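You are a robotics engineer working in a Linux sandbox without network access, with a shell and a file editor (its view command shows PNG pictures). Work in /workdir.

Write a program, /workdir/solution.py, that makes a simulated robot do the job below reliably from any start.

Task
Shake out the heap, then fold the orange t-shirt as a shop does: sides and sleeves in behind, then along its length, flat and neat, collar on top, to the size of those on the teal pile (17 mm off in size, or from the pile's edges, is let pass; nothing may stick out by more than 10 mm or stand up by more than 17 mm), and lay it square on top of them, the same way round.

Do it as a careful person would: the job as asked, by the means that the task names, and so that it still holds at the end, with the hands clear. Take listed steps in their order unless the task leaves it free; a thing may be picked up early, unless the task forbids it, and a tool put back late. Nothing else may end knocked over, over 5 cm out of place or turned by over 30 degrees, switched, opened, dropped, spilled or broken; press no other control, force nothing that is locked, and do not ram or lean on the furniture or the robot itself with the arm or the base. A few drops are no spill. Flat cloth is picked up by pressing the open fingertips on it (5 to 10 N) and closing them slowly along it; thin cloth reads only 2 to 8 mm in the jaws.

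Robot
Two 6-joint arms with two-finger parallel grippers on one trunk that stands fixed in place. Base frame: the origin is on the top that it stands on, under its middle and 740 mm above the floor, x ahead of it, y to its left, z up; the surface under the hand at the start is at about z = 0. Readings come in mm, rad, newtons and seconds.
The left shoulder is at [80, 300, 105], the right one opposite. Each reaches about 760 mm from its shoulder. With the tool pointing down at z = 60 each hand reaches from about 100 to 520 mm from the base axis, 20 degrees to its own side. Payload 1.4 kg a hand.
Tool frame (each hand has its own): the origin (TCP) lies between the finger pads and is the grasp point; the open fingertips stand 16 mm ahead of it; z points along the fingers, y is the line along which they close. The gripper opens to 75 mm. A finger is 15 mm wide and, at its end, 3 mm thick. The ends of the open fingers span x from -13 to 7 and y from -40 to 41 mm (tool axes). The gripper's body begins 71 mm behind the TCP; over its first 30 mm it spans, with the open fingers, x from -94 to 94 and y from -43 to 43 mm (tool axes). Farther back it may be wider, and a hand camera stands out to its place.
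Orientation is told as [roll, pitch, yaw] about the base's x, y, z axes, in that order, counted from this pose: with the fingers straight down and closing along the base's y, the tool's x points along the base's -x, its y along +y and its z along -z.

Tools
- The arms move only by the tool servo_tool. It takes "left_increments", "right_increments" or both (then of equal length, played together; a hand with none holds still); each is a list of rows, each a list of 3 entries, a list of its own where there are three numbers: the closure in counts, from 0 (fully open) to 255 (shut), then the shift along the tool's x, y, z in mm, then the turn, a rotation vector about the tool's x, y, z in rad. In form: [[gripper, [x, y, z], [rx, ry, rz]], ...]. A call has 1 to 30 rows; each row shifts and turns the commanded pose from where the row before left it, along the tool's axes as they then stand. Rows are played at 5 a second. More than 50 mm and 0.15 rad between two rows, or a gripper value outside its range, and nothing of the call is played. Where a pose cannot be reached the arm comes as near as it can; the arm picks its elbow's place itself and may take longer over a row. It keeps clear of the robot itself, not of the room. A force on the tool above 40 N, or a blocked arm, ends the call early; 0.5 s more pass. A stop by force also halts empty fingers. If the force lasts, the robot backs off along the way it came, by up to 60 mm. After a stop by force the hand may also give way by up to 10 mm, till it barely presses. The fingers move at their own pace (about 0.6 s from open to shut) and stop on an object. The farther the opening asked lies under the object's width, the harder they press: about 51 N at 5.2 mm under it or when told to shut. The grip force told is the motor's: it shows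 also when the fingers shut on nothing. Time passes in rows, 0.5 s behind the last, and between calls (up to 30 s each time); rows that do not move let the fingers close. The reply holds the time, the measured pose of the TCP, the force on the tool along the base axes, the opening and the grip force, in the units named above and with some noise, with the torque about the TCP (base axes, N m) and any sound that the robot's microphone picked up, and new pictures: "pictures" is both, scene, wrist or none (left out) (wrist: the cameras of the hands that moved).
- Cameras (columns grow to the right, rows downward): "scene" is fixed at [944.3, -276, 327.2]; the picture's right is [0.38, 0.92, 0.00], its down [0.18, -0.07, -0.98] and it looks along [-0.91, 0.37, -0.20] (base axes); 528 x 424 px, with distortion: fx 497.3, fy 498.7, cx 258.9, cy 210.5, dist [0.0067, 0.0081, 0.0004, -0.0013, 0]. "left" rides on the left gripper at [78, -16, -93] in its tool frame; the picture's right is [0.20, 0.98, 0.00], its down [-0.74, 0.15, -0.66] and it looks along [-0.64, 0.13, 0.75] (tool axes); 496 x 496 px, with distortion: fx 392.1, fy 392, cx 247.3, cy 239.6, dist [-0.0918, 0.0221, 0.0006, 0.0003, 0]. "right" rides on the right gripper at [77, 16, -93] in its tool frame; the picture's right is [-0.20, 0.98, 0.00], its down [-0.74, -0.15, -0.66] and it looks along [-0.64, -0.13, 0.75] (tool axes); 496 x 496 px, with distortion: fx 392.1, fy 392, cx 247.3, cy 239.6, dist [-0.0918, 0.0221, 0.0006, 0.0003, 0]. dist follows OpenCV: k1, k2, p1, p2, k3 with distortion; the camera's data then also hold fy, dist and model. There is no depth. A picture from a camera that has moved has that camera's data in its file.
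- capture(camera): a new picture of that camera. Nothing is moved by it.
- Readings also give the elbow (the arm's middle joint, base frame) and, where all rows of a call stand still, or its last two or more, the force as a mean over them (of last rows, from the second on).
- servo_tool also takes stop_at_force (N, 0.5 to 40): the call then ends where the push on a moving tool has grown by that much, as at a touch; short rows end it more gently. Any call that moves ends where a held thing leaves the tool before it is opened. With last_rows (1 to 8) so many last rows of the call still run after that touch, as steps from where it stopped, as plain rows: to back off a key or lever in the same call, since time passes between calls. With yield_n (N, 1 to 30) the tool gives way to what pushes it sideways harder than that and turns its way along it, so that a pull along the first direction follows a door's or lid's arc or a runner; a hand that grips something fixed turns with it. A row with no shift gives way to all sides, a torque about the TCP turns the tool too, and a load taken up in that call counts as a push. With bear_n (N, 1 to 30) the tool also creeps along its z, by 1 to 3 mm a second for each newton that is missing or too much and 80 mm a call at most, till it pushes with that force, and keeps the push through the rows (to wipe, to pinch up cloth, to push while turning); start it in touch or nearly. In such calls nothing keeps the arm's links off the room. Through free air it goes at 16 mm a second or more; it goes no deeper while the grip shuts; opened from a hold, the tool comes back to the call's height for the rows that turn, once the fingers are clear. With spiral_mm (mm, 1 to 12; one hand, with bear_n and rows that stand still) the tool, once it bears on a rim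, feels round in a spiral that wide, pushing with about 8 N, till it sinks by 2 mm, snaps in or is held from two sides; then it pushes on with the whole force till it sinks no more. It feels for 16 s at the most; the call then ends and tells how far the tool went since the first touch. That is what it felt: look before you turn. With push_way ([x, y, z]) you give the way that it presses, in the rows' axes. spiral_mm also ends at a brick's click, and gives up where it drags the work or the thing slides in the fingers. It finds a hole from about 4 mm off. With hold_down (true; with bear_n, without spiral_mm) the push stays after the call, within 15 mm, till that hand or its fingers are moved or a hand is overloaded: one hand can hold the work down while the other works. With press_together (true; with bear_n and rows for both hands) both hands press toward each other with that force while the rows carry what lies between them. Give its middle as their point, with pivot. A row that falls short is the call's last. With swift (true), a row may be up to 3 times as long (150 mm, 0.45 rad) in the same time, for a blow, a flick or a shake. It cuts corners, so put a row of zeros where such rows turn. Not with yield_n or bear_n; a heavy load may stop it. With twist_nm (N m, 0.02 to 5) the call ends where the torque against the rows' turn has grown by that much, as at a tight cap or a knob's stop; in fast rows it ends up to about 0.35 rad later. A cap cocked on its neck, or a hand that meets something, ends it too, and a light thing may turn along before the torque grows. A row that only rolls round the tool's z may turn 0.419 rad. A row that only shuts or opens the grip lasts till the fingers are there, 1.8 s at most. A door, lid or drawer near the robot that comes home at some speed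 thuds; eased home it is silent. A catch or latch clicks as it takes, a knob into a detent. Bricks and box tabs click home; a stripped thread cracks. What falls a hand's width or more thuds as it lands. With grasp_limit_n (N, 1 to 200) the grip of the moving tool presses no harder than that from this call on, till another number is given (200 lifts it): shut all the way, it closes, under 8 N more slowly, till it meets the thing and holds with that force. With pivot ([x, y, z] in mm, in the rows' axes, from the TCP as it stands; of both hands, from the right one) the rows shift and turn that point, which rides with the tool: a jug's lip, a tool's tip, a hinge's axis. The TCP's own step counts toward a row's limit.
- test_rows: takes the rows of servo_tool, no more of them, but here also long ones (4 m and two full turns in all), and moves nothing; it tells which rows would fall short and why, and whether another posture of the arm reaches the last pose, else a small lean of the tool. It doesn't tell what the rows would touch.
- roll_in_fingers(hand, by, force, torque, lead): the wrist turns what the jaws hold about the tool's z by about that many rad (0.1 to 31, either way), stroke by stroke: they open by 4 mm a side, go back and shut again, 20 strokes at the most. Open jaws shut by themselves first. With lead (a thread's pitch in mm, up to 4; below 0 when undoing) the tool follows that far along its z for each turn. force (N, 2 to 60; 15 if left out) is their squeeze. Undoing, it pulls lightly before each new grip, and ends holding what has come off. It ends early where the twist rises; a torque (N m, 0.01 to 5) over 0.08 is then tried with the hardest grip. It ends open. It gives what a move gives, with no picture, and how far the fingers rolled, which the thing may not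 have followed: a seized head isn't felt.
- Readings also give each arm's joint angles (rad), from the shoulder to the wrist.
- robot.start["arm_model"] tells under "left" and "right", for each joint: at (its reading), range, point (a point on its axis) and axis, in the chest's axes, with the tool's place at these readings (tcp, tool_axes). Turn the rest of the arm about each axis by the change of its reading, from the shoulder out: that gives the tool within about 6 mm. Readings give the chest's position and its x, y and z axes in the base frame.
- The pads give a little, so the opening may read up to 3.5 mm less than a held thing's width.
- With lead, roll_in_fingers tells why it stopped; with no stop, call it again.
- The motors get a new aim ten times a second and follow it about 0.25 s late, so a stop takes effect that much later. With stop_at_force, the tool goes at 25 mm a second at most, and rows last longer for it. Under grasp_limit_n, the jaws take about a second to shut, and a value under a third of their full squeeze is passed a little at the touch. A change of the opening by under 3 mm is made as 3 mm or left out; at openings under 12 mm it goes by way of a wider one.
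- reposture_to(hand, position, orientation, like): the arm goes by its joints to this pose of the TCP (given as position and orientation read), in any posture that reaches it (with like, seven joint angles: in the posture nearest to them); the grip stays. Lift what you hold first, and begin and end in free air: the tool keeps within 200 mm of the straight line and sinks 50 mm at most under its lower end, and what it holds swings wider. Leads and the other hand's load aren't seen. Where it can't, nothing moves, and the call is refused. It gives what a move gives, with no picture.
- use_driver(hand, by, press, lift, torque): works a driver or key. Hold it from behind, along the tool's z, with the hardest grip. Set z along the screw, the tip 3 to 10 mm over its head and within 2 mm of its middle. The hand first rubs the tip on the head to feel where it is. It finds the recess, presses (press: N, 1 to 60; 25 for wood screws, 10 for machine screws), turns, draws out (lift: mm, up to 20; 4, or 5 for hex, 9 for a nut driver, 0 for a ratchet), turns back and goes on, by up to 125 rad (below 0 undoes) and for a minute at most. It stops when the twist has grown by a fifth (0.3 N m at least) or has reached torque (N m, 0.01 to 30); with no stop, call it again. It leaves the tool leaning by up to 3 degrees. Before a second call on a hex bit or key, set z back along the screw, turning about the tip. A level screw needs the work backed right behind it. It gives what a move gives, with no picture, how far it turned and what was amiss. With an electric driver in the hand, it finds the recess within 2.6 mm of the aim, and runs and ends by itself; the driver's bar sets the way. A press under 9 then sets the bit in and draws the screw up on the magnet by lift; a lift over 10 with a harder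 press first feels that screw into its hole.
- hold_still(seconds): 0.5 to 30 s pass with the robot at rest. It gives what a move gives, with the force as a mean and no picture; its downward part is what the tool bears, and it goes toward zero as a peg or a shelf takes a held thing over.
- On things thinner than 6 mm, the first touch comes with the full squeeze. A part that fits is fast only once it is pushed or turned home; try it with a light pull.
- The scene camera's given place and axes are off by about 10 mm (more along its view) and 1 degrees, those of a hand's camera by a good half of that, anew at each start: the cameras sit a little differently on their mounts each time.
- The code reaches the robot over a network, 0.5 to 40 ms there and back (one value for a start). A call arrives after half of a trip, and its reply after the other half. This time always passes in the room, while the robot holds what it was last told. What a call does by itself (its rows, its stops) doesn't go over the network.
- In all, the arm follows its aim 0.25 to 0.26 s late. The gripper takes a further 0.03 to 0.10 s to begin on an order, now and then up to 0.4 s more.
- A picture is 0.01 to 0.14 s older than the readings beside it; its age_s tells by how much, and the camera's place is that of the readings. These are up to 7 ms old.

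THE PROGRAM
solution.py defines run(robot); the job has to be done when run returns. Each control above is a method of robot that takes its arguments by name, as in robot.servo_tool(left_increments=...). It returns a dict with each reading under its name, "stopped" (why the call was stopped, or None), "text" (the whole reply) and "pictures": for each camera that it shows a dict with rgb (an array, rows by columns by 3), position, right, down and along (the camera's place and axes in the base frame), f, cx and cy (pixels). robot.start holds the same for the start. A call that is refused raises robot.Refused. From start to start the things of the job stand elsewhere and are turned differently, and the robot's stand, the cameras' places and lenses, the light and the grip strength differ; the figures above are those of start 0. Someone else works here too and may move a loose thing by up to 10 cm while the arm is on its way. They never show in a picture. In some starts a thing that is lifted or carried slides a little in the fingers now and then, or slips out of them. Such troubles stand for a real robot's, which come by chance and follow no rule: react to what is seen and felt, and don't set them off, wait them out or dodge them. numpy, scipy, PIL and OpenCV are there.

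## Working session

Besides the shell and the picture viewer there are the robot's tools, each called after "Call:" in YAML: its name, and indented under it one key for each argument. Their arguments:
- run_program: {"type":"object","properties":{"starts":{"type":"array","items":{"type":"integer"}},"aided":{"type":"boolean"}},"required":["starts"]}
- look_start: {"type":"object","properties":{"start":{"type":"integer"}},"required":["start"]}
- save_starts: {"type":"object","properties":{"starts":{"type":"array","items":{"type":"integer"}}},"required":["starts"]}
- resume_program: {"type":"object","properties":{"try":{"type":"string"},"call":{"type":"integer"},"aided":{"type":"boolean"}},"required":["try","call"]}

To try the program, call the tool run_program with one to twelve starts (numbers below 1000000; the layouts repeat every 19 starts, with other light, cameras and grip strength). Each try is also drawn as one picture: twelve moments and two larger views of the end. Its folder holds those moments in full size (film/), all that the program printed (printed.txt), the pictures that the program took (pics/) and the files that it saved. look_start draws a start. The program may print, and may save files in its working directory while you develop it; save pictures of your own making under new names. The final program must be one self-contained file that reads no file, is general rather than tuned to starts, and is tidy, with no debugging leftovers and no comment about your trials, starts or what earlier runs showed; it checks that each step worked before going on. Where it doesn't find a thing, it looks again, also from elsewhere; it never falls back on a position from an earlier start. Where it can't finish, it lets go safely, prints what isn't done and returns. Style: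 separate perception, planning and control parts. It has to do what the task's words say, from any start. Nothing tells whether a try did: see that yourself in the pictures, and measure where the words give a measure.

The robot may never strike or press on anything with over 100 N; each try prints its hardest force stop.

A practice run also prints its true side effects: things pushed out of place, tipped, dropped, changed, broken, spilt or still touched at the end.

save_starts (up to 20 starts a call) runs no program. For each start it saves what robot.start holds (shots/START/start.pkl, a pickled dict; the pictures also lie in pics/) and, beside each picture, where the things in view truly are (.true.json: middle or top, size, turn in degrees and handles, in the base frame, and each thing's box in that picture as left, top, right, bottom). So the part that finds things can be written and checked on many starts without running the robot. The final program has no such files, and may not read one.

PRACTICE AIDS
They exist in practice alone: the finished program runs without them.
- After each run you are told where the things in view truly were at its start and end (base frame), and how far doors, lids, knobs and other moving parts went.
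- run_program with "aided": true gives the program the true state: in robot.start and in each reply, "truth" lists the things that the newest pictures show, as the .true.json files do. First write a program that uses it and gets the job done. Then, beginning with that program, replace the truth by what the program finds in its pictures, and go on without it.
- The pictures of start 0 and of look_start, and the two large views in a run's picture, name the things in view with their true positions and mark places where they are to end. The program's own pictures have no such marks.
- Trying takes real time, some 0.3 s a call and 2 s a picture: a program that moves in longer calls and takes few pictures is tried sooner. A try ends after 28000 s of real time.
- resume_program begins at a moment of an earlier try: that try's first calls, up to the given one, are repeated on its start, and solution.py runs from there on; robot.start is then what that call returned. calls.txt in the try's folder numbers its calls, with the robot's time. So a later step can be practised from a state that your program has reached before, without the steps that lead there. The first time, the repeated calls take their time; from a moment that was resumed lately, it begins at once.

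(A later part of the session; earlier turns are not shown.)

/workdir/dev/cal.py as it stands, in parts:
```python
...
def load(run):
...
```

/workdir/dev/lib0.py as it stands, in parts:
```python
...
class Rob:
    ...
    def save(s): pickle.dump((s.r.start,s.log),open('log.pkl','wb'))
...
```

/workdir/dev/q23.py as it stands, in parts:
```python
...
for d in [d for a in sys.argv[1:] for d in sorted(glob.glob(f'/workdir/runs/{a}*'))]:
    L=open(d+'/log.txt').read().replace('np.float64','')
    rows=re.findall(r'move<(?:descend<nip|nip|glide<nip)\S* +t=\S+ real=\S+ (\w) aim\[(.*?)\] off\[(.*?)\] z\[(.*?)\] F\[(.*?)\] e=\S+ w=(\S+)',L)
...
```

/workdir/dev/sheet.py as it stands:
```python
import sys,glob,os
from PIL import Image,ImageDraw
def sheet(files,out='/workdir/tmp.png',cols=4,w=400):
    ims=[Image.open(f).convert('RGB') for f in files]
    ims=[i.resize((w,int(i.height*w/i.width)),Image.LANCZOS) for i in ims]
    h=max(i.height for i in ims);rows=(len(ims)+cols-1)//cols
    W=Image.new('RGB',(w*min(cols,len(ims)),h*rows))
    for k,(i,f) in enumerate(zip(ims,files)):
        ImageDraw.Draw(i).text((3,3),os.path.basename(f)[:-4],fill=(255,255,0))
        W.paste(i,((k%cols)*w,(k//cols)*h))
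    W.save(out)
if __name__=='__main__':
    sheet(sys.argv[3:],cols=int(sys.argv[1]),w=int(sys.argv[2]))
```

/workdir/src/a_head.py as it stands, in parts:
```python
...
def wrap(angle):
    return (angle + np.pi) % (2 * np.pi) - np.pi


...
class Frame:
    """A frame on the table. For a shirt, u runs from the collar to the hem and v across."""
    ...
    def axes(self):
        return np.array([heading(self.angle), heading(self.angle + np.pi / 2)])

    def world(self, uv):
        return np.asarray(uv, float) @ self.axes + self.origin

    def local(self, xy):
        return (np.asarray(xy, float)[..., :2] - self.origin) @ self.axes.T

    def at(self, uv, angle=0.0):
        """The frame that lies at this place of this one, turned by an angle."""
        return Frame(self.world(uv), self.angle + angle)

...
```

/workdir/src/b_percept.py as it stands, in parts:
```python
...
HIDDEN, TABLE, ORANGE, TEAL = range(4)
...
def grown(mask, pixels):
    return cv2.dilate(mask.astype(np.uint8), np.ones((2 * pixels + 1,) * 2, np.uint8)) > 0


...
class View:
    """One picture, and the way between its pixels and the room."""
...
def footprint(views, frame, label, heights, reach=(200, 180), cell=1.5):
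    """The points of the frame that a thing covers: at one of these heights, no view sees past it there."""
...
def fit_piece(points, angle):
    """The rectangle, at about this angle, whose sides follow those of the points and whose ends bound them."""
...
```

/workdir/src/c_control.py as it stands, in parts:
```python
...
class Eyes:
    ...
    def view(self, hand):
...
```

View /workdir/tmp.png

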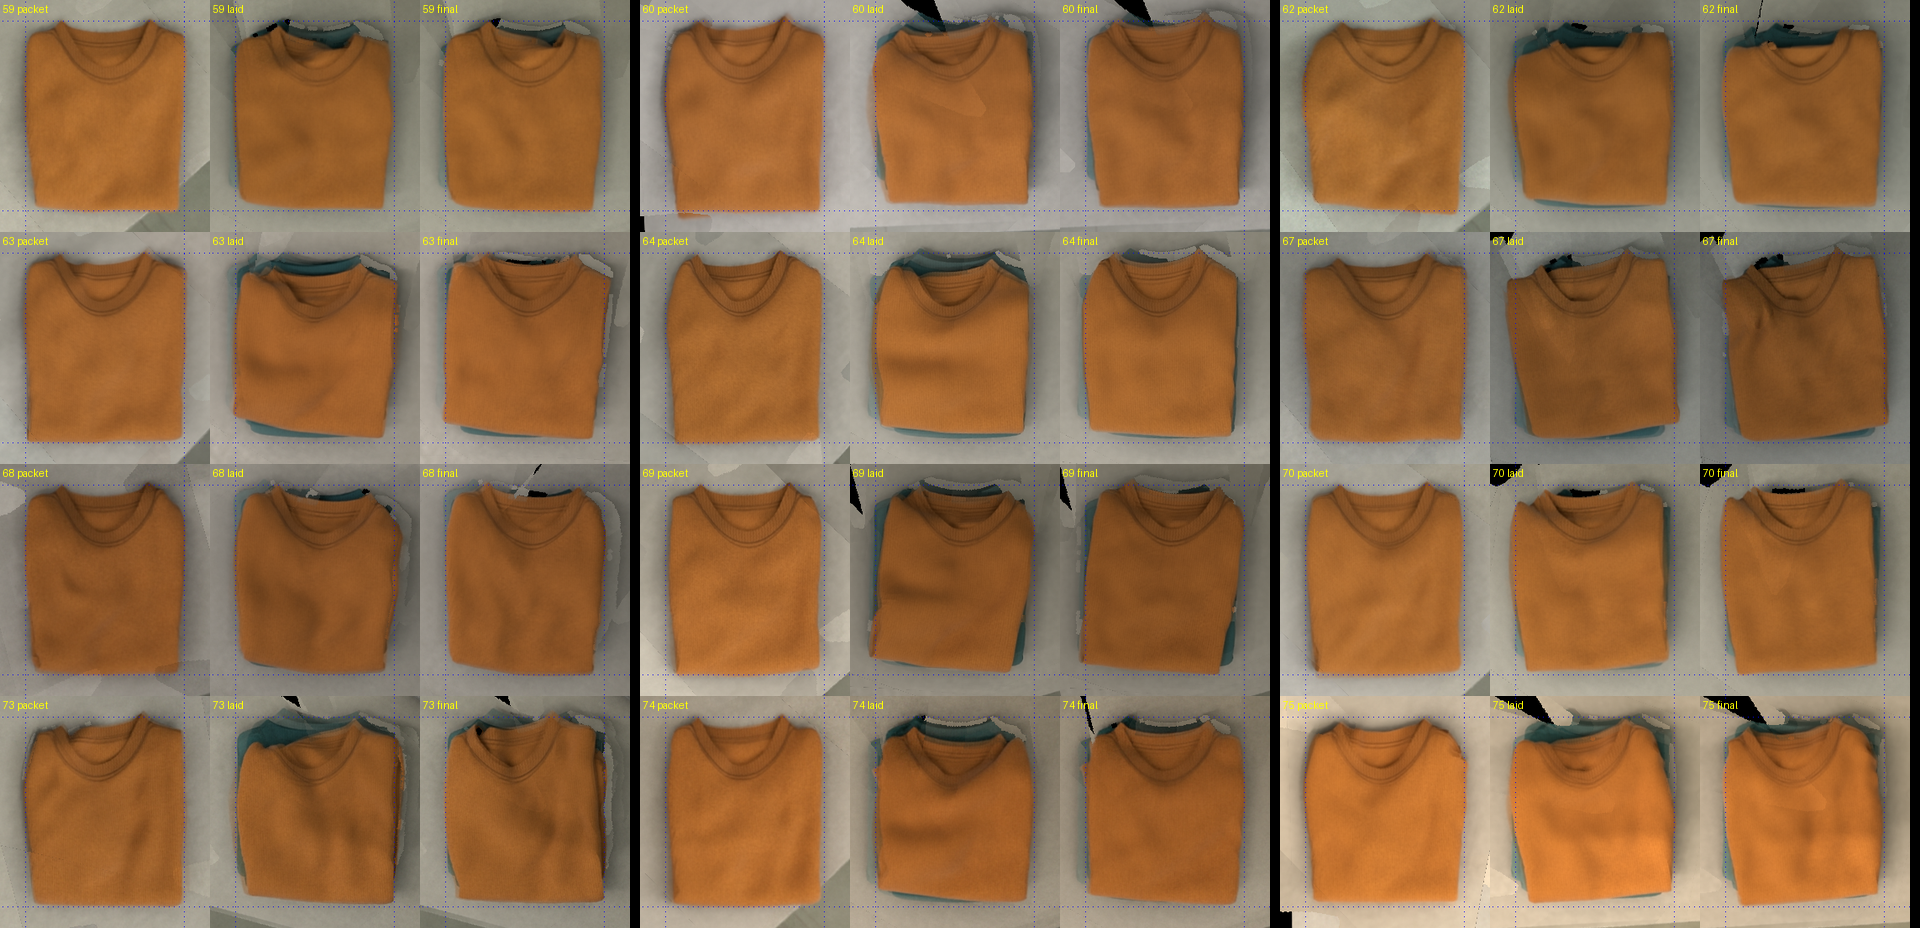

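```bash
cd /workdir; grep -E "^  \[(17[0-9]|19[0-9])\]" runs/052_start62/log.txt | grep -vE "look_from" | cut -c1-200; grep -E "^R (packet|  plan|  scoop)" runs/052_start62/log.txt | grep -v own | sed 's/np.float64//g'; echo; grep -E "^  \[(14[0-8])\]" runs/052_start67/log.txt | cut -c1-230; sed -n 143,148p runs/052_start67/calls.txt; sed -n 170,176p runs/052_start62/calls.txt; ls runs/052_start62/film runs/052_start67/film
```

```text
  [172] travel<begin<lay_on_pile     t=379.9 real=1281 l aim[460.2  79.9  96.5] off[-0.6  0.9  1.4] z[-17 -93 -33] F[-1.6 -0.3  0.2] e=0.90 w=53.8 
  [172] travel<begin<lay_on_pile     t=379.9 real=1281 r aim[335.3 -60.4  96.6] off[ 0.2  0.5 -3.2] z[ 67  67 -32] F[ 1.6  0.  -0.8] e=2.86 w=53.8 
  [173] move<descend<scoop           t=381.2 real=1289 l aim[460.2  79.9  36.6] off[0.4 1.  4. ] z[-21 -92 -32] F[-0.4 -0.3  0.2] e=0.85 w=53.8 
  [173] move<descend<scoop           t=381.2 real=1289 r aim[335.3 -60.4  36.6] off[-0.3 -0.2 -0.2] z[ 67  67 -31] F[-0.5  1.5  0.9] e=2.94 w=53.8 
  [174] move<scoop<lay_on_pile       t=384.3 real=1316 l aim[443.5  34.   27.6] off[0. 0. 0.] z[-31 -89 -34] F[-0.1 -0.1  0.1] e=0.76 w=53.8 FAIL stopped in row 12 (left hand): the force on the tool p
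  [174] move<scoop<lay_on_pile       t=384.3 real=1316 r aim[369.9 -25.3  31.5] off[0. 0. 0.] z[ 67  67 -31] F[1.  0.6 0.2] e=2.75 w=53.8 FAIL stopped in row 12 (left hand): the force on the tool pass
  [175] move<slip_out<lay_on_pile    t=387.1 real=1379 l aim[464.2  89.5 111.3] off[-2.1 -0.3 -7.3] z[-16 -93 -33] F[-1.9 -0.6 -0.7] e=0.87 w=25.7 
  [175] move<slip_out<lay_on_pile    t=387.1 real=1379 r aim[325.7 -70.1 111.3] off[-2.  -1.6 -6.5] z[ 67  66 -33] F[ 0.2  0.7 -2. ] e=2.88 w=25.4 
  [177] travel<park<look_at          t=391.9 real=1397 r aim[ 279.5 -417.3  203.2] off[-1.  -1.  -1.8] z[ 30 -17 -94] F[-0.8  0.1 -1.6] e=1.61 w=74.9 
  [192] travel<park<look_at          t=414.1 real=1430 r aim[ 279.5 -417.3  203.2] off[0.8 0.3 0.1] z[ 30 -16 -94] F[ 0.9 -0.2 -0.5] e=1.59 w=74.9 
  [197] travel<begin<lay_on_pile     t=427.2 real=1449 l aim[411.3  52.2  96.6] off[-1.8 -1.   3. ] z[-28 -90 -33] F[-1.9 -0.6  0.8] e=1.11 w=53.8 
  [197] travel<begin<lay_on_pile     t=427.2 real=1449 r aim[ 299.1 -104.1   96.6] off[ 2.8 -1.4  0.5] z[ 61  72 -32] F[ 0.8 -0.2  0.6] e=2.90 w=53.8 
  [198] move<descend<scoop           t=428.6 real=1456 l aim[411.3  52.2  36.6] off[-0.8 -1.8  4.8] z[-28 -90 -33] F[ 0.6 -0.3  0.5] e=1.20 w=53.8 
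  [198] move<descend<scoop           t=428.6 real=1456 r aim[ 299.4 -104.    36.7] off[1.4 0.9 0.4] z[ 55  77 -33] F[-0.1 -0.4  2. ] e=2.95 w=53.8 
  [199] move<scoop<lay_on_pile       t=432.3 real=1524 l aim[396.2   3.9  18.5] off[ 1.  -2.3  9.1] z[-26 -91 -33] F[-1.4 -0.8  0.8] e=1.45 w=53.4 
  [199] move<scoop<lay_on_pile       t=432.3 real=1524 r aim[326.5 -69.3  17.8] off[ 8.6  4.4 13. ] z[ 63  71 -31] F[2.  1.1 0.1] e=2.86 w=53.8 
R   plan ['fold_side', 'run'] 10 ['right']
R   plan ['fold_side', 'run'] 11 []
R   plan ['fold_in_half', 'run'] 15 []
R packet 132 (433,14,3.20) 227x176
R packet 143 (429,18,3.23) 221x179
R   plan ['slide', 'slide_to'] 3 ['right']
R packet 156 (406,2,5.50) 225x178
R packet 171 (406,2,5.50) 224x180
R   plan ['lay_on_pile', 'run'] 34 ['right']
R   scoop 174 False [53.8, 53.8] {'left': (0.4), 'right': (1.1102230246251565e-16)}
R packet 196 (365,-35,5.58) 226x184
R   plan ['lay_on_pile', 'run'] 38 []
R   scoop 201 True [7.4, 7.8] {'left': (0.4), 'right': (1.1102230246251565e-16)}

  [140] move<nip<fold_in_half        t=265.9 real=777 l aim[125.6  40.5   7.6] off[0.1 0.1 4.1] z[ -2 -49 -87] F[-2.5  2.5  5.8] e=2.63 w=35.9 
  [140] move<nip<fold_in_half        t=265.9 real=777 r aim[ 150.9 -125.5    8.3] off[ 0.6 -1.7  1.3] z[-14  28 -95] F[-0.3  1.   0.1] e=2.64 w=36.1 
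  [141] move<nip<fold_in_half        t=267.9 real=796 l aim[126.1  37.1   5.5] off[1.5 0.8 0.8] z[ -4 -49 -87] F[-0.5  0.3  0.4] e=2.63 w=3.9 
  [141] move<nip<fold_in_half        t=267.9 real=796 r aim[ 149.1 -121.8    6.8] off[ 2.3 -0.5  2.5] z[-14  30 -95] F[-1.8 -1.4  1.1] e=2.64 w=2.5 
  [142] move<glide<nip               t=269.2 real=808 l aim[126.2  37.9  24. ] off[ 1.1  0.7 -0.4] z[  4 -57 -82] F[ 0.   0.9 -0.5] e=2.69 w=3.7 
  [142] move<glide<nip               t=269.2 real=808 r aim[ 151.6 -123.2   24. ] off[ 0.2 -2.7 -2.5] z[-17  30 -94] F[-1.2 -0.5 -0.4] e=2.59 w=2.5 
  [144] move<fold_in_half<run        t=277.3 real=893 l aim[499.1  99.6  26. ] off[-0.7 -1.6  2.2] z[ 14 -90 -41] F[-1.5 -0.6  0.3] e=1.56 w=3.7 
  [144] move<fold_in_half<run        t=277.3 real=893 r aim[524.5 -61.7  26. ] off[0.5 2.6 4.4] z[-15  90 -40] F[-3.5 -0.3  0.4] e=0.75 w=2.3 
  [145] move<slip_out<fold_in_half   t=280.1 real=914 l aim[491.8 143.7 113.9] off[ 0.9 -1.2 -8.9] z[ 16 -90 -41] F[ 1.8  0.7 -0.4] e=1.44 w=25.5 
  [145] move<slip_out<fold_in_half   t=280.1 real=914 r aim[ 531.8 -105.8  113.9] off[ 31.4   3.8 -32.2] z[ -1  92 -40] F[-6.6  2.4 -3.1] e=0.60 w=26.0 
  [146] travel<park<look_at          t=282.5 real=917 r aim[ 312.9 -409.   193. ] off[0. 0. 0.] z[ 23  -7 -97] F[ 2.2 -0.3  2. ] e=1.56 w=74.8 FAIL stopped in row 7 (right hand): the arm was blocked; the commanded pose is now the 
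  [148] travel<park<look_at          t=284.1 real=919 r aim[ 285.1 -395.   192. ] off[ 4.6 -2.1  4.7] z[ 18  -5 -98] F[0.8 0.1 1.2] e=1.58 w=74.8 
143 276.2 s servo_tool
144 277.3 s servo_tool
145 280.1 s servo_tool
146 282.5 s servo_tool
147 283.2 s reposture_to
148 284.1 s servo_tool
170 374.1 s servo_tool
171 374.9 s servo_tool
172 379.9 s servo_tool
173 381.2 s servo_tool
174 384.3 s servo_tool
175 387.1 s servo_tool
176 387.8 s reposture_to
runs/052_start62/film:
00_0s.png
01_22s.png
02_46s.png
03_72s.png
04_98s.png
05_127s.png
06_161s.png
07_210s.png
08_272s.png
09_360s.png
10_447s.png
11_530s.png

runs/052_start67/film:
00_0s.png
01_21s.png
02_50s.png
03_72s.png
04_98s.png
05_130s.png
06_164s.png
07_213s.png
08_276s.png
09_362s.png
10_453s.png
11_557s.png
```

```bash
cd /workdir; for s in 22 43; do grep -E "scoop|lay_on_pile" runs/049_start$s/log.txt | grep -v "^R" | cut -c1-60 | uniq | tail -24; ls runs/049_start$s/pics | grep scene.png | tr '\n' ' '; done; cat runs/049_start22/pics/$(ls runs/049_start22/pics | grep scene.json | head -1)
```

```text
  [169] travel<begin<lay_on_pile     t=491.4 real=1410 l aim
  [169] travel<begin<lay_on_pile     t=491.4 real=1410 r aim
  [170] move<descend<scoop           t=492.7 real=1412 l aim
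  [170] move<descend<scoop           t=492.7 real=1412 r aim
  [171] move<scoop<lay_on_pile       t=496.4 real=1427 l aim
  [171] move<scoop<lay_on_pile       t=496.4 real=1427 r aim
  [172] move<scoop<lay_on_pile       t=498.6 real=1446 l aim
  [172] move<scoop<lay_on_pile       t=498.6 real=1446 r aim
  [173] move<glide<scoop             t=500.6 real=1463 l aim
  [173] move<glide<scoop             t=500.6 real=1463 r aim
  [174] move<glide<lay_on_pile       t=502.7 real=1480 l aim
  [174] move<glide<lay_on_pile       t=502.7 real=1480 r aim
  [175] move<glide<lay_on_pile       t=504.6 real=1493 l aim
  [175] move<glide<lay_on_pile       t=504.6 real=1493 r aim
  [176] move<glide<lay_on_pile       t=509.4 real=1536 l aim
  [176] move<glide<lay_on_pile       t=509.4 real=1536 r aim
  [177] move<glide<lay_on_pile       t=511.3 real=1552 l aim
  [177] move<glide<lay_on_pile       t=511.3 real=1552 r aim
  [178] move<glide<lay_on_pile       t=513.7 real=1575 l aim
  [178] move<glide<lay_on_pile       t=513.7 real=1575 r aim
  [179] move<slip_out<lay_on_pile    t=516.8 real=1595 l aim
  [179] move<slip_out<lay_on_pile    t=516.8 real=1595 r aim
000_scene.png 204_scene.png 205_scene.png 206_scene.png 207_scene.png 208_scene.png 209_scene.png 210_scene.png 211_scene.png 212_scene.png 213_scene.png   [128] travel<begin<lay_on_pile     t=299.6 real=837 l aim[
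  [128] travel<begin<lay_on_pile     t=299.6 real=837 r aim[
  [129] move<descend<scoop           t=300.9 real=843 l aim[
  [129] move<descend<scoop           t=300.9 real=843 r aim[
  [130] move<scoop<lay_on_pile       t=304.6 real=862 l aim[
  [130] move<scoop<lay_on_pile       t=304.6 real=862 r aim[
  [131] move<scoop<lay_on_pile       t=306.8 real=880 l aim[
  [131] move<scoop<lay_on_pile       t=306.8 real=880 r aim[
  [132] move<glide<scoop             t=308.4 real=897 l aim[
  [132] move<glide<scoop             t=308.4 real=897 r aim[
  [133] move<glide<lay_on_pile       t=310.4 real=917 l aim[
  [133] move<glide<lay_on_pile       t=310.4 real=917 r aim[
  [134] move<glide<lay_on_pile       t=312.4 real=941 l aim[
  [134] move<glide<lay_on_pile       t=312.4 real=941 r aim[
  [135] move<glide<lay_on_pile       t=317.2 real=993 l aim[
  [135] move<glide<lay_on_pile       t=317.2 real=993 r aim[
  [136] move<glide<lay_on_pile       t=319.0 real=1011 l aim
  [136] move<glide<lay_on_pile       t=319.0 real=1011 r aim
  [137] move<glide<lay_on_pile       t=321.0 real=1032 l aim
  [137] move<glide<lay_on_pile       t=321.0 real=1032 r aim
  [138] move<slip_out<lay_on_pile    t=323.8 real=1051 l aim
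  [138] move<slip_out<lay_on_pile    t=323.8 real=1051 r aim
000_scene.png 163_scene.png 164_scene.png 165_scene.png 166_scene.png 167_scene.png 168_scene.png 169_scene.png 170_scene.png 171_scene.png 172_scene.png {"position": [1128.5, -256.2, 427.9], "right": [0.2683, 0.9633, 0.0], "down": [0.323, -0.09, -0.9421], "along": [-0.9076, 0.2528, -0.3352], "f": 570.3, "cx": 258.9, "cy": 210.5, "fy": 572.0, "dist": [0.0067, 0.0081, 0.0004, -0.0013, 0], "model": "radial", "age_s": 0.031}
```

```bash
cd /workdir; python3 - <<'E'
import glob,sys
sys.path.insert(0,'dev')
from sheet import sheet
fs=[]
for s in (22,43,48):
    f=sorted(glob.glob(f'runs/049_start{s}/pics/*_scene.png'))[1:]
    fs+=[f[0],f[2],f[3],f[8]]
sheet(fs,cols=4,w=490)
E
```

```text
(no output)
```

View /workdir/tmp.png

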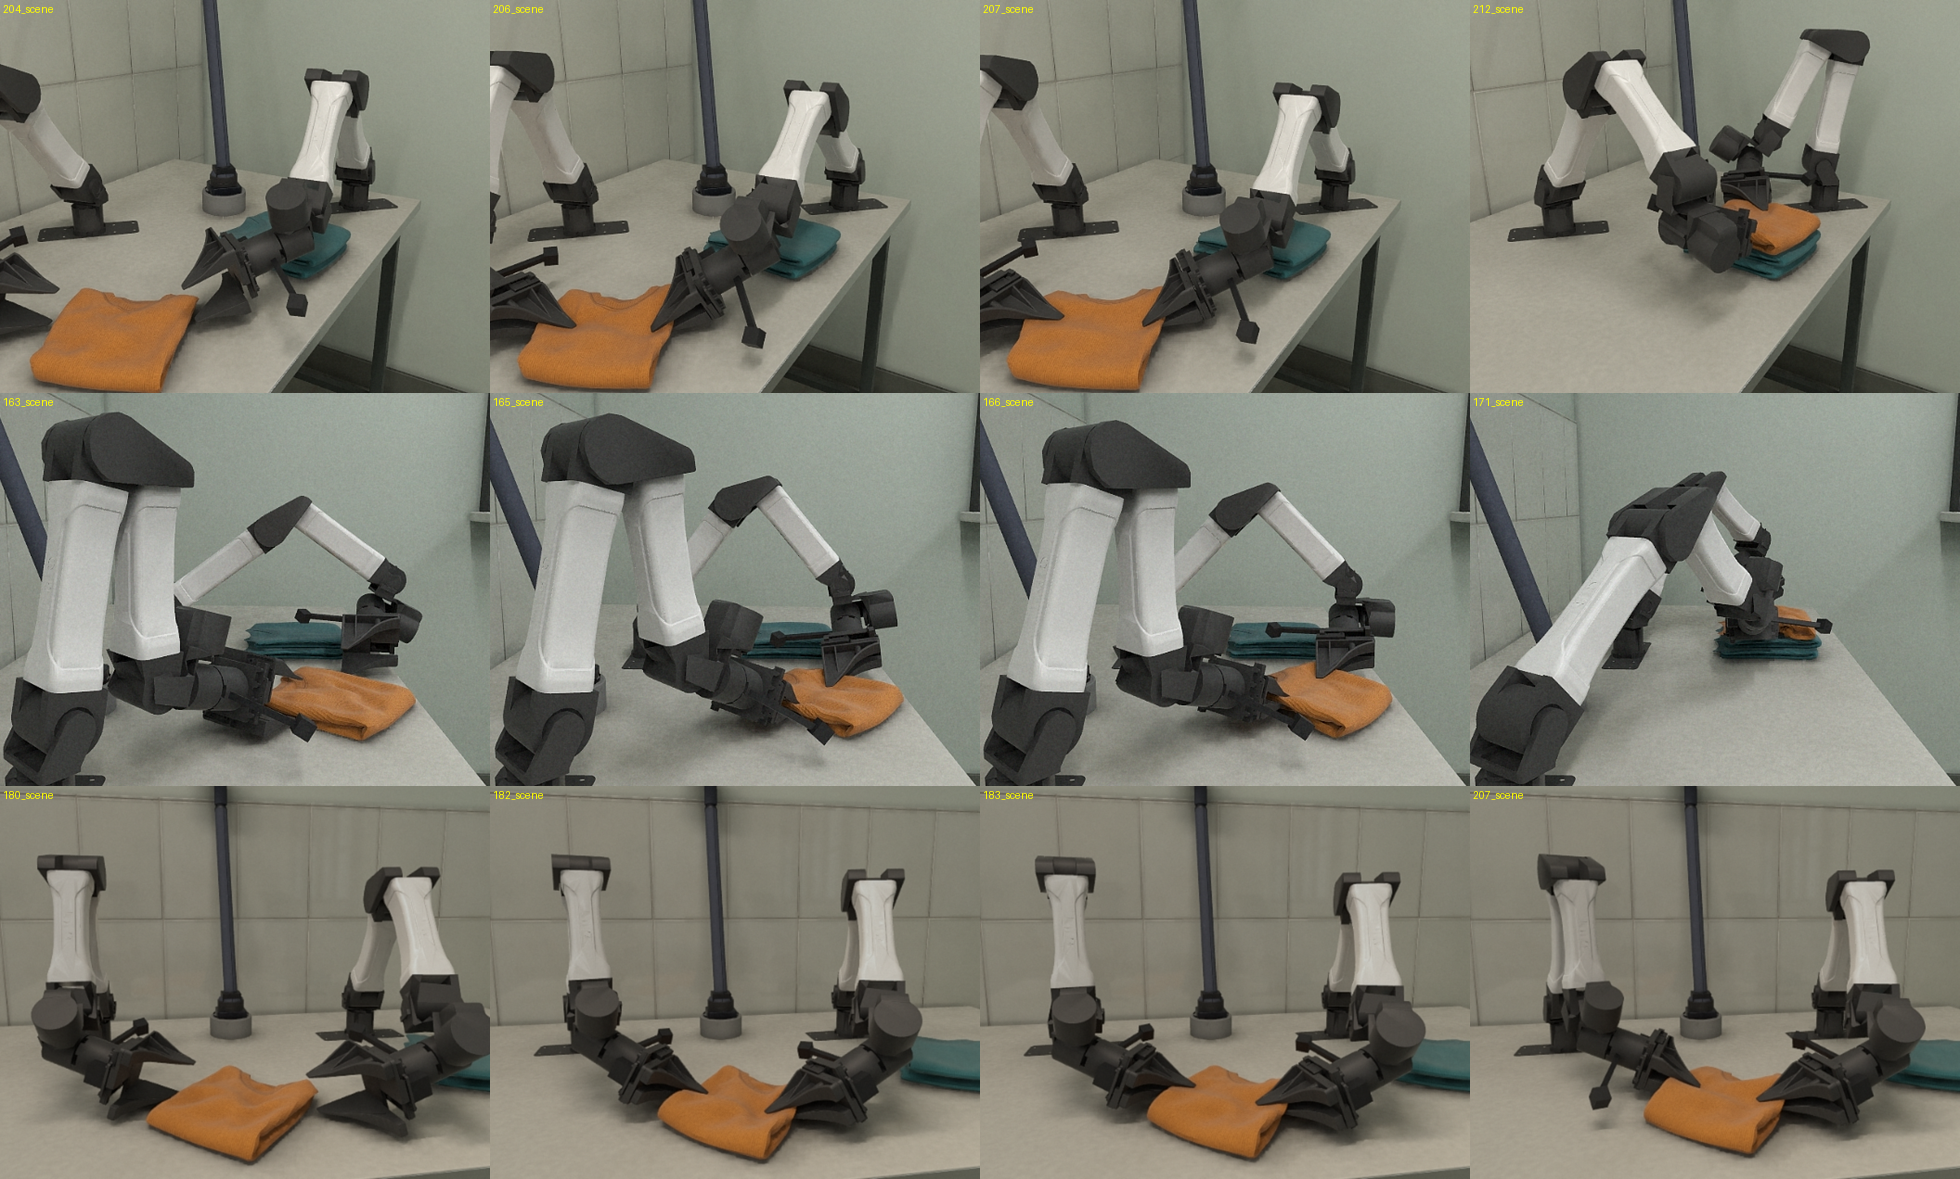

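```bash
cd /workdir; cat > dev/q25.py <<'E'
import sys,glob,pickle,re,json,numpy as np,cv2
from PIL import Image
from scipy.optimize import minimize
exec(''.join(open('/workdir/src/'+f).read() for f in 'a_head.py b_percept.py b2_plan.py b3_moves.py b4_room.py'.split()))
np.set_printoptions(precision=1,suppress=True,linewidth=200)
class V(View):
    def __init__(s,t): s.rgb,s.labels,s.lens,s.distortion,s.cam=t
    def camera(s,e=None): return s.cam
def pic(f):
    d=json.load(open(f[:-4]+'.json')); d['rgb']=np.array(Image.open(f).convert('RGB')); return View(d)
def moved(before,after,frame,z=12.,u0=20):
    uv=np.stack(np.meshgrid(np.arange(u0,170,2.),np.arange(-140,141,2.),indexing='ij'),-1)
    def seen(view): 
        return [cv2.GaussianBlur(np.float32(m),(0,0),1.5) for m in (view.labels==ORANGE,~grown(view.labels==HIDDEN,3))]
    a,b=seen(before),seen(after)
    def sample(view,im,fr):
        p=np.dstack([fr.world(uv),np.full(uv.shape[:2],z)]); return [view.sample(i,p,True) for i in im]
    o,k=sample(before,a,frame)
    def cost(x):
        o2,k2=sample(after,b,frame.at(x[:2],x[2]/100)); w=k*k2
        return (w*(o-o2)**2).sum()/w.sum()*1000
    r=min((minimize(cost,x0,method='Nelder-Mead',options=dict(initial_simplex=x0+np.vstack([np.zeros(3),6*np.eye(3)]),xatol=.1,fatol=.001)) for x0 in (np.zeros(3),np.array([0,0,10.]),np.array([0,0,-10.]))),key=lambda r:r.fun)
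    return r.x*[1,1,.573],r.fun,cost(np.zeros(3))
if __name__=='__main__':
  for d in sorted(glob.glob('/workdir/runs/049_*')):
    s=pickle.load(open(d+'/state7.pkl','rb')); pile=Frame(*s['pile'][:2]); pk=Frame(*s['packet'][:2])
    uv=footprint([V(x) for x in pickle.load(open(d+'/laid.pkl','rb'))],pile,ORANGE,np.arange(48,72,4)); p=fit_piece(uv,0.)
    f=sorted(glob.glob(d+'/pics/*_scene.png'))[1:]; L=open(d+'/log.txt').read()
    n=len(re.findall('R   scoop',L)); f=f[5*(n-1):]
    print(d[-7:],'laid',p.frame.origin,round(np.degrees(p.frame.angle),1),'|',*[ '%s %.1f/%.1f'%moved(pic(f[0]),pic(f[k]),pk) for k in (1,2,3)])
E
python3 dev/q25.py
```

```text
_start1 laid [-0.6  3.2] 0.5 | [ 7.   6.8 -5.4] 1.5/16.5 [ 1.2  7.9 -5. ] 3.1/8.8 [-2.2  3.7 -2.6] 1.9/5.3
start22 laid [ 1.1 -9.4] 1.8 | [ 2.  -4.3  1.3] 2.7/11.8 [-3.2 -5.8  1. ] 2.0/19.5 [-3.2 -6.7  1.5] 4.0/21.8
start23 laid [-3.7  1.5] -0.3 | [-5.3  7.5 -5.8] 3.4/25.6 [-7.9  7.  -3.1] 6.2/39.4 [-9.8  3.9 -1. ] 8.3/48.6
start31 laid [1.4 4.9] -6.8 | [ 4.2  1.4 -5.9] 2.8/14.0 [-2.1  2.5 -2.9] 5.2/9.5 [-4.6 -1.2 -1.5] 10.6/18.7
start35 laid [-3.5 -5.2] 0.2 | [ 1.8  2.4 -1.8] 1.7/3.3 [-1.5 -0.8 -0.3] 1.1/2.0 [-4.  -2.8 -0.9] 1.6/8.4
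start37 laid [-2.3 -7.8] 4.5 | [  5.1 -10.1   3.5] 1.2/10.6 [-3.7 -6.4  0.7] 1.7/18.0 [-5.2 -9.   1.6] 2.0/27.1
start43 laid [-2.7  1.7] -3.1 | [ 0.3  6.  -0.2] 27.9/37.3 [-3.6  5.6 -0.7] 32.5/45.9 [-4.3  9.7  0.3] 67.8/88.6
start48 laid [-5.2 -3.8] 0.9 | [-6.   7.2 -6.1] 1.4/18.8 [-11.9   7.   -3. ] 2.3/48.9 [-12.3   1.8   0. ] 0.7/46.1
start49 laid [1.2 2.6] -2.4 | [5.5 1.5 1.2] 5.3/20.5 [0.9 2.7 1. ] 2.3/9.0 [-2.9  6.8 -0.9] 5.5/19.7
start56 laid [  0.5 -14.5] 5.5 | [ 3.2 -7.4  1.1] 1.1/20.0 [ 0.2 -7.1  0.8] 5.4/18.3 [-1.4 -9.   0.8] 7.1/22.5
_start7 laid [-4.7 -4.4] -2.0 | [ 5.3 -3.  -4. ] 0.6/12.0 [-1.1 -1.8 -2. ] 0.6/3.9 [-4.4 -4.6 -0.9] 0.8/10.7
_start8 laid [-3.5  1.1] 4.0 | [-1.9  2.7 -2.2] 2.9/6.1 [-7.5  1.6 -0.6] 5.2/30.5 [-10.8  -1.2   0.9] 6.9/50.0
```

```bash
cd /workdir; cat > dev/q26.py <<'E'
exec(open('/workdir/dev/q25.py').read().split("if __name__")[0])
for d in [d for a in sys.argv[1:] for d in sorted(glob.glob(f'/workdir/runs/{a}*'))]:
    s=pickle.load(open(d+'/state7.pkl','rb')); pile=Frame(*s['pile'][:2]); pk=Frame(*s['packet'][:2])
    P=[fit_piece(footprint([V(x) for x in pickle.load(open(d+f'/{n}.pkl','rb'))],pile,ORANGE,np.arange(48,72,4)),0.) for n in('laid','final')]
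    L=open(d+'/log.txt').read()
    def tips(pat,k):
        r=re.findall(pat+r'\S* +t=\S+ real=\S+ (\w) aim\[(.*?)\] off\[(.*?)\] z\[(.*?)\]',L); r=r[k:][:2]
        return np.array([np.array(x[1].split(),float)+np.array(x[2].split(),float) for x in r]),np.array([x[3].split() for x in r],float)
    a,za=tips('move<scoop<lay',-2); n=-3 if d.endswith(('31','69')) else -2
    b,zb=tips('move<glide<lay',n); a,b=pk.local(a),pile.local(b)
    ang=lambda t: np.degrees(np.arctan2(-(t[0,0]-t[1,0]),t[0,1]-t[1,1]))
    toe=lambda z,f: np.degrees(np.arcsin(z[:,:2]@f.axes[0]/100))
    print(d[-7:],'laid',P[0].frame.origin,'%5.1f final %5.1f'%tuple(np.degrees([p.frame.angle for p in P])),'| hands %5.1f'%(ang(b)-ang(a)),'(%5.1f %5.1f)'%(ang(a),ang(b)),'shift',(b-a).mean(0),'toes',toe(za,pk),toe(zb,pile),'turn %.2f'%wrap(pile.angle-pk.angle))
E
python3 dev/q26.py 049 052
```

```text
_start1 laid [-0.6  3.2]   0.5 final   0.4 | hands   0.2 ( -1.4  -1.2) shift [ 3.6 -3.9] toes [46.   8.8] [44.2  0.4] turn 0.43
start22 laid [ 1.1 -9.4]   1.8 final  -0.4 | hands  -0.7 (  1.0   0.3) shift [ 7.5 -1.8] toes [12.7 18.7] [22.5 11.3] turn 1.08
start23 laid [-3.7  1.5]  -0.3 final  -2.6 | hands   1.0 ( -1.2  -0.1) shift [ 4.8 -1.6] toes [ 46.7 -27.3] [ 46.3 -26.2] turn 0.77
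start31 laid [1.4 4.9]  -6.8 final  -6.7 | hands  -0.4 ( -1.1  -1.5) shift [  2.  -37.3] toes [45.7 -8.8] [46.8 -0.8] turn 0.44
start35 laid [-3.5 -5.2]   0.2 final  -1.2 | hands   0.8 (  0.6   1.4) shift [ 5.4 -6.2] toes [ 7.  18.1] [-1.3 13. ] turn 1.49
start37 laid [-2.3 -7.8]   4.5 final   4.6 | hands   0.5 ( -0.3   0.2) shift [ 7.2 -5.4] toes [11.9  7.7] [23.2 -0.4] turn 1.04
start43 laid [-2.7  1.7]  -3.1 final  -3.8 | hands   0.1 ( -0.0   0.0) shift [ 6.3 -1.3] toes [28.5 -6.8] [23.7  0.4] turn 0.65
start48 laid [-5.2 -3.8]   0.9 final   0.6 | hands   3.8 ( -2.9   1.0) shift [ 5.  -4.2] toes [ 46.6 -29. ] [ 45.5 -25.5] turn 0.25
start49 laid [1.2 2.6]  -2.4 final  -1.6 | hands   0.1 ( -0.5  -0.4) shift [ 4.2 -1.5] toes [17.9 37.2] [11.2 33.8] turn 0.10
start56 laid [  0.5 -14.5]   5.5 final   6.2 | hands  -1.0 (  0.3  -0.7) shift [ 4.2 -3.9] toes [11.4  7.6] [22.8 -0.9] turn 0.76
_start7 laid [-4.7 -4.4]  -2.0 final  -1.2 | hands  -0.5 ( -1.0  -1.5) shift [ 4.7 -4.3] toes [45.7 -8.1] [45.7 -0.4] turn 0.52
_start8 laid [-3.5  1.1]   4.0 final   3.8 | hands   2.7 ( -2.6   0.1) shift [ 5.2 -4.1] toes [47.4  7.6] [46.  -0.1] turn 0.31
start59 laid [ 3.2 -1.8]  -0.3 final  -0.7 | hands   4.0 ( -4.3  -0.4) shift [ 3.3 -3.3] toes [46.6  7.4] [45.6  0.3] turn 0.46
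start60 laid [-0.1 -0.9]   2.9 final   1.0 | hands   0.1 (  0.1   0.1) shift [5.3 8.7] toes [19.6 19.1] [22.7 10.6] turn 1.24
start62 laid [ 3.5 -1.2]   0.4 final   0.9 | hands   1.0 ( -0.9   0.0) shift [ 5.  -1.4] toes [27.7  9.4] [22.6 -0.4] turn 0.75
start63 laid [ 0.7 -0. ]  -4.7 final  -5.0 | hands   1.4 ( -2.3  -0.9) shift [ 2.9 -1.2] toes [36.2  2.7] [34.1 11.5] turn 0.81
start64 laid [ 1.  -2.7]  -0.0 final  -0.6 | hands   3.6 ( -4.7  -1.2) shift [ 3.8 -5.3] toes [46.  -8.2] [45.8 -0.3] turn 0.66
start67 laid [-2.2 -1. ]   7.0 final   5.4 | hands   8.8 ( -9.1  -0.3) shift [ 4.3 -2.5] toes [ 46.9 -14.2] [ 45.5 -24.4] turn 0.28
start68 laid [1.8 4.8]  -2.7 final  -1.9 | hands  -1.3 (  1.0  -0.3) shift [ 3.7 -2.6] toes [17.8 12.7] [11.2 22.7] turn 0.65
start69 laid [-0.9 -1.6]  -8.1 final  -7.6 | hands   2.9 ( -5.3  -2.4) shift [  0.2 -39.6] toes [45.4 -8.7] [46.3 -0.8] turn 0.45
start70 laid [-1.8 -6.7]   3.5 final   3.7 | hands   3.7 ( -4.9  -1.1) shift [ 0.2 -5.4] toes [46.9  7.3] [45.7  0.4] turn 0.54
start73 laid [2.  7.4]  -3.2 final   1.9 | hands  -0.5 (  0.7   0.2) shift [6.8 1.5] toes [12.6 18.8] [-0.6 12.2] turn 1.58
start74 laid [4.  0.6]  -0.2 final  -0.2 | hands   4.7 ( -4.4   0.3) shift [ 2.8 -1.9] toes [47.1 -8.4] [46.6  0.3] turn 0.45
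start75 laid [ 3.5 -3.2]   7.1 final   4.2 | hands  -1.4 ( -0.1  -1.5) shift [9.1 5.5] toes [14.7  7.7] [22.6 -0.3] turn 1.12
```

```bash
cd /workdir; python3 - <<'E'
import glob,sys,pickle,numpy as np
from PIL import Image
rows=[]
for r,n in (('052_start73','laid'),('052_start73','final'),('052_start62','final')):
    v=pickle.load(open(f'runs/{r}/{n}.pkl','rb'))
    ims=[]
    for t in v:
        ys,xs=np.nonzero(t[1]==2); cx,cy=int(np.median(xs)),int(np.median(ys))
        ims.append(np.array(Image.fromarray(t[0]).crop((cx-160,cy-160,cx+160,cy+160)).resize((480,480),Image.LANCZOS)))
    rows.append(np.hstack(ims))
Image.fromarray(np.vstack(rows)).save('tmp.png')
E
```

```text
(no output)
```

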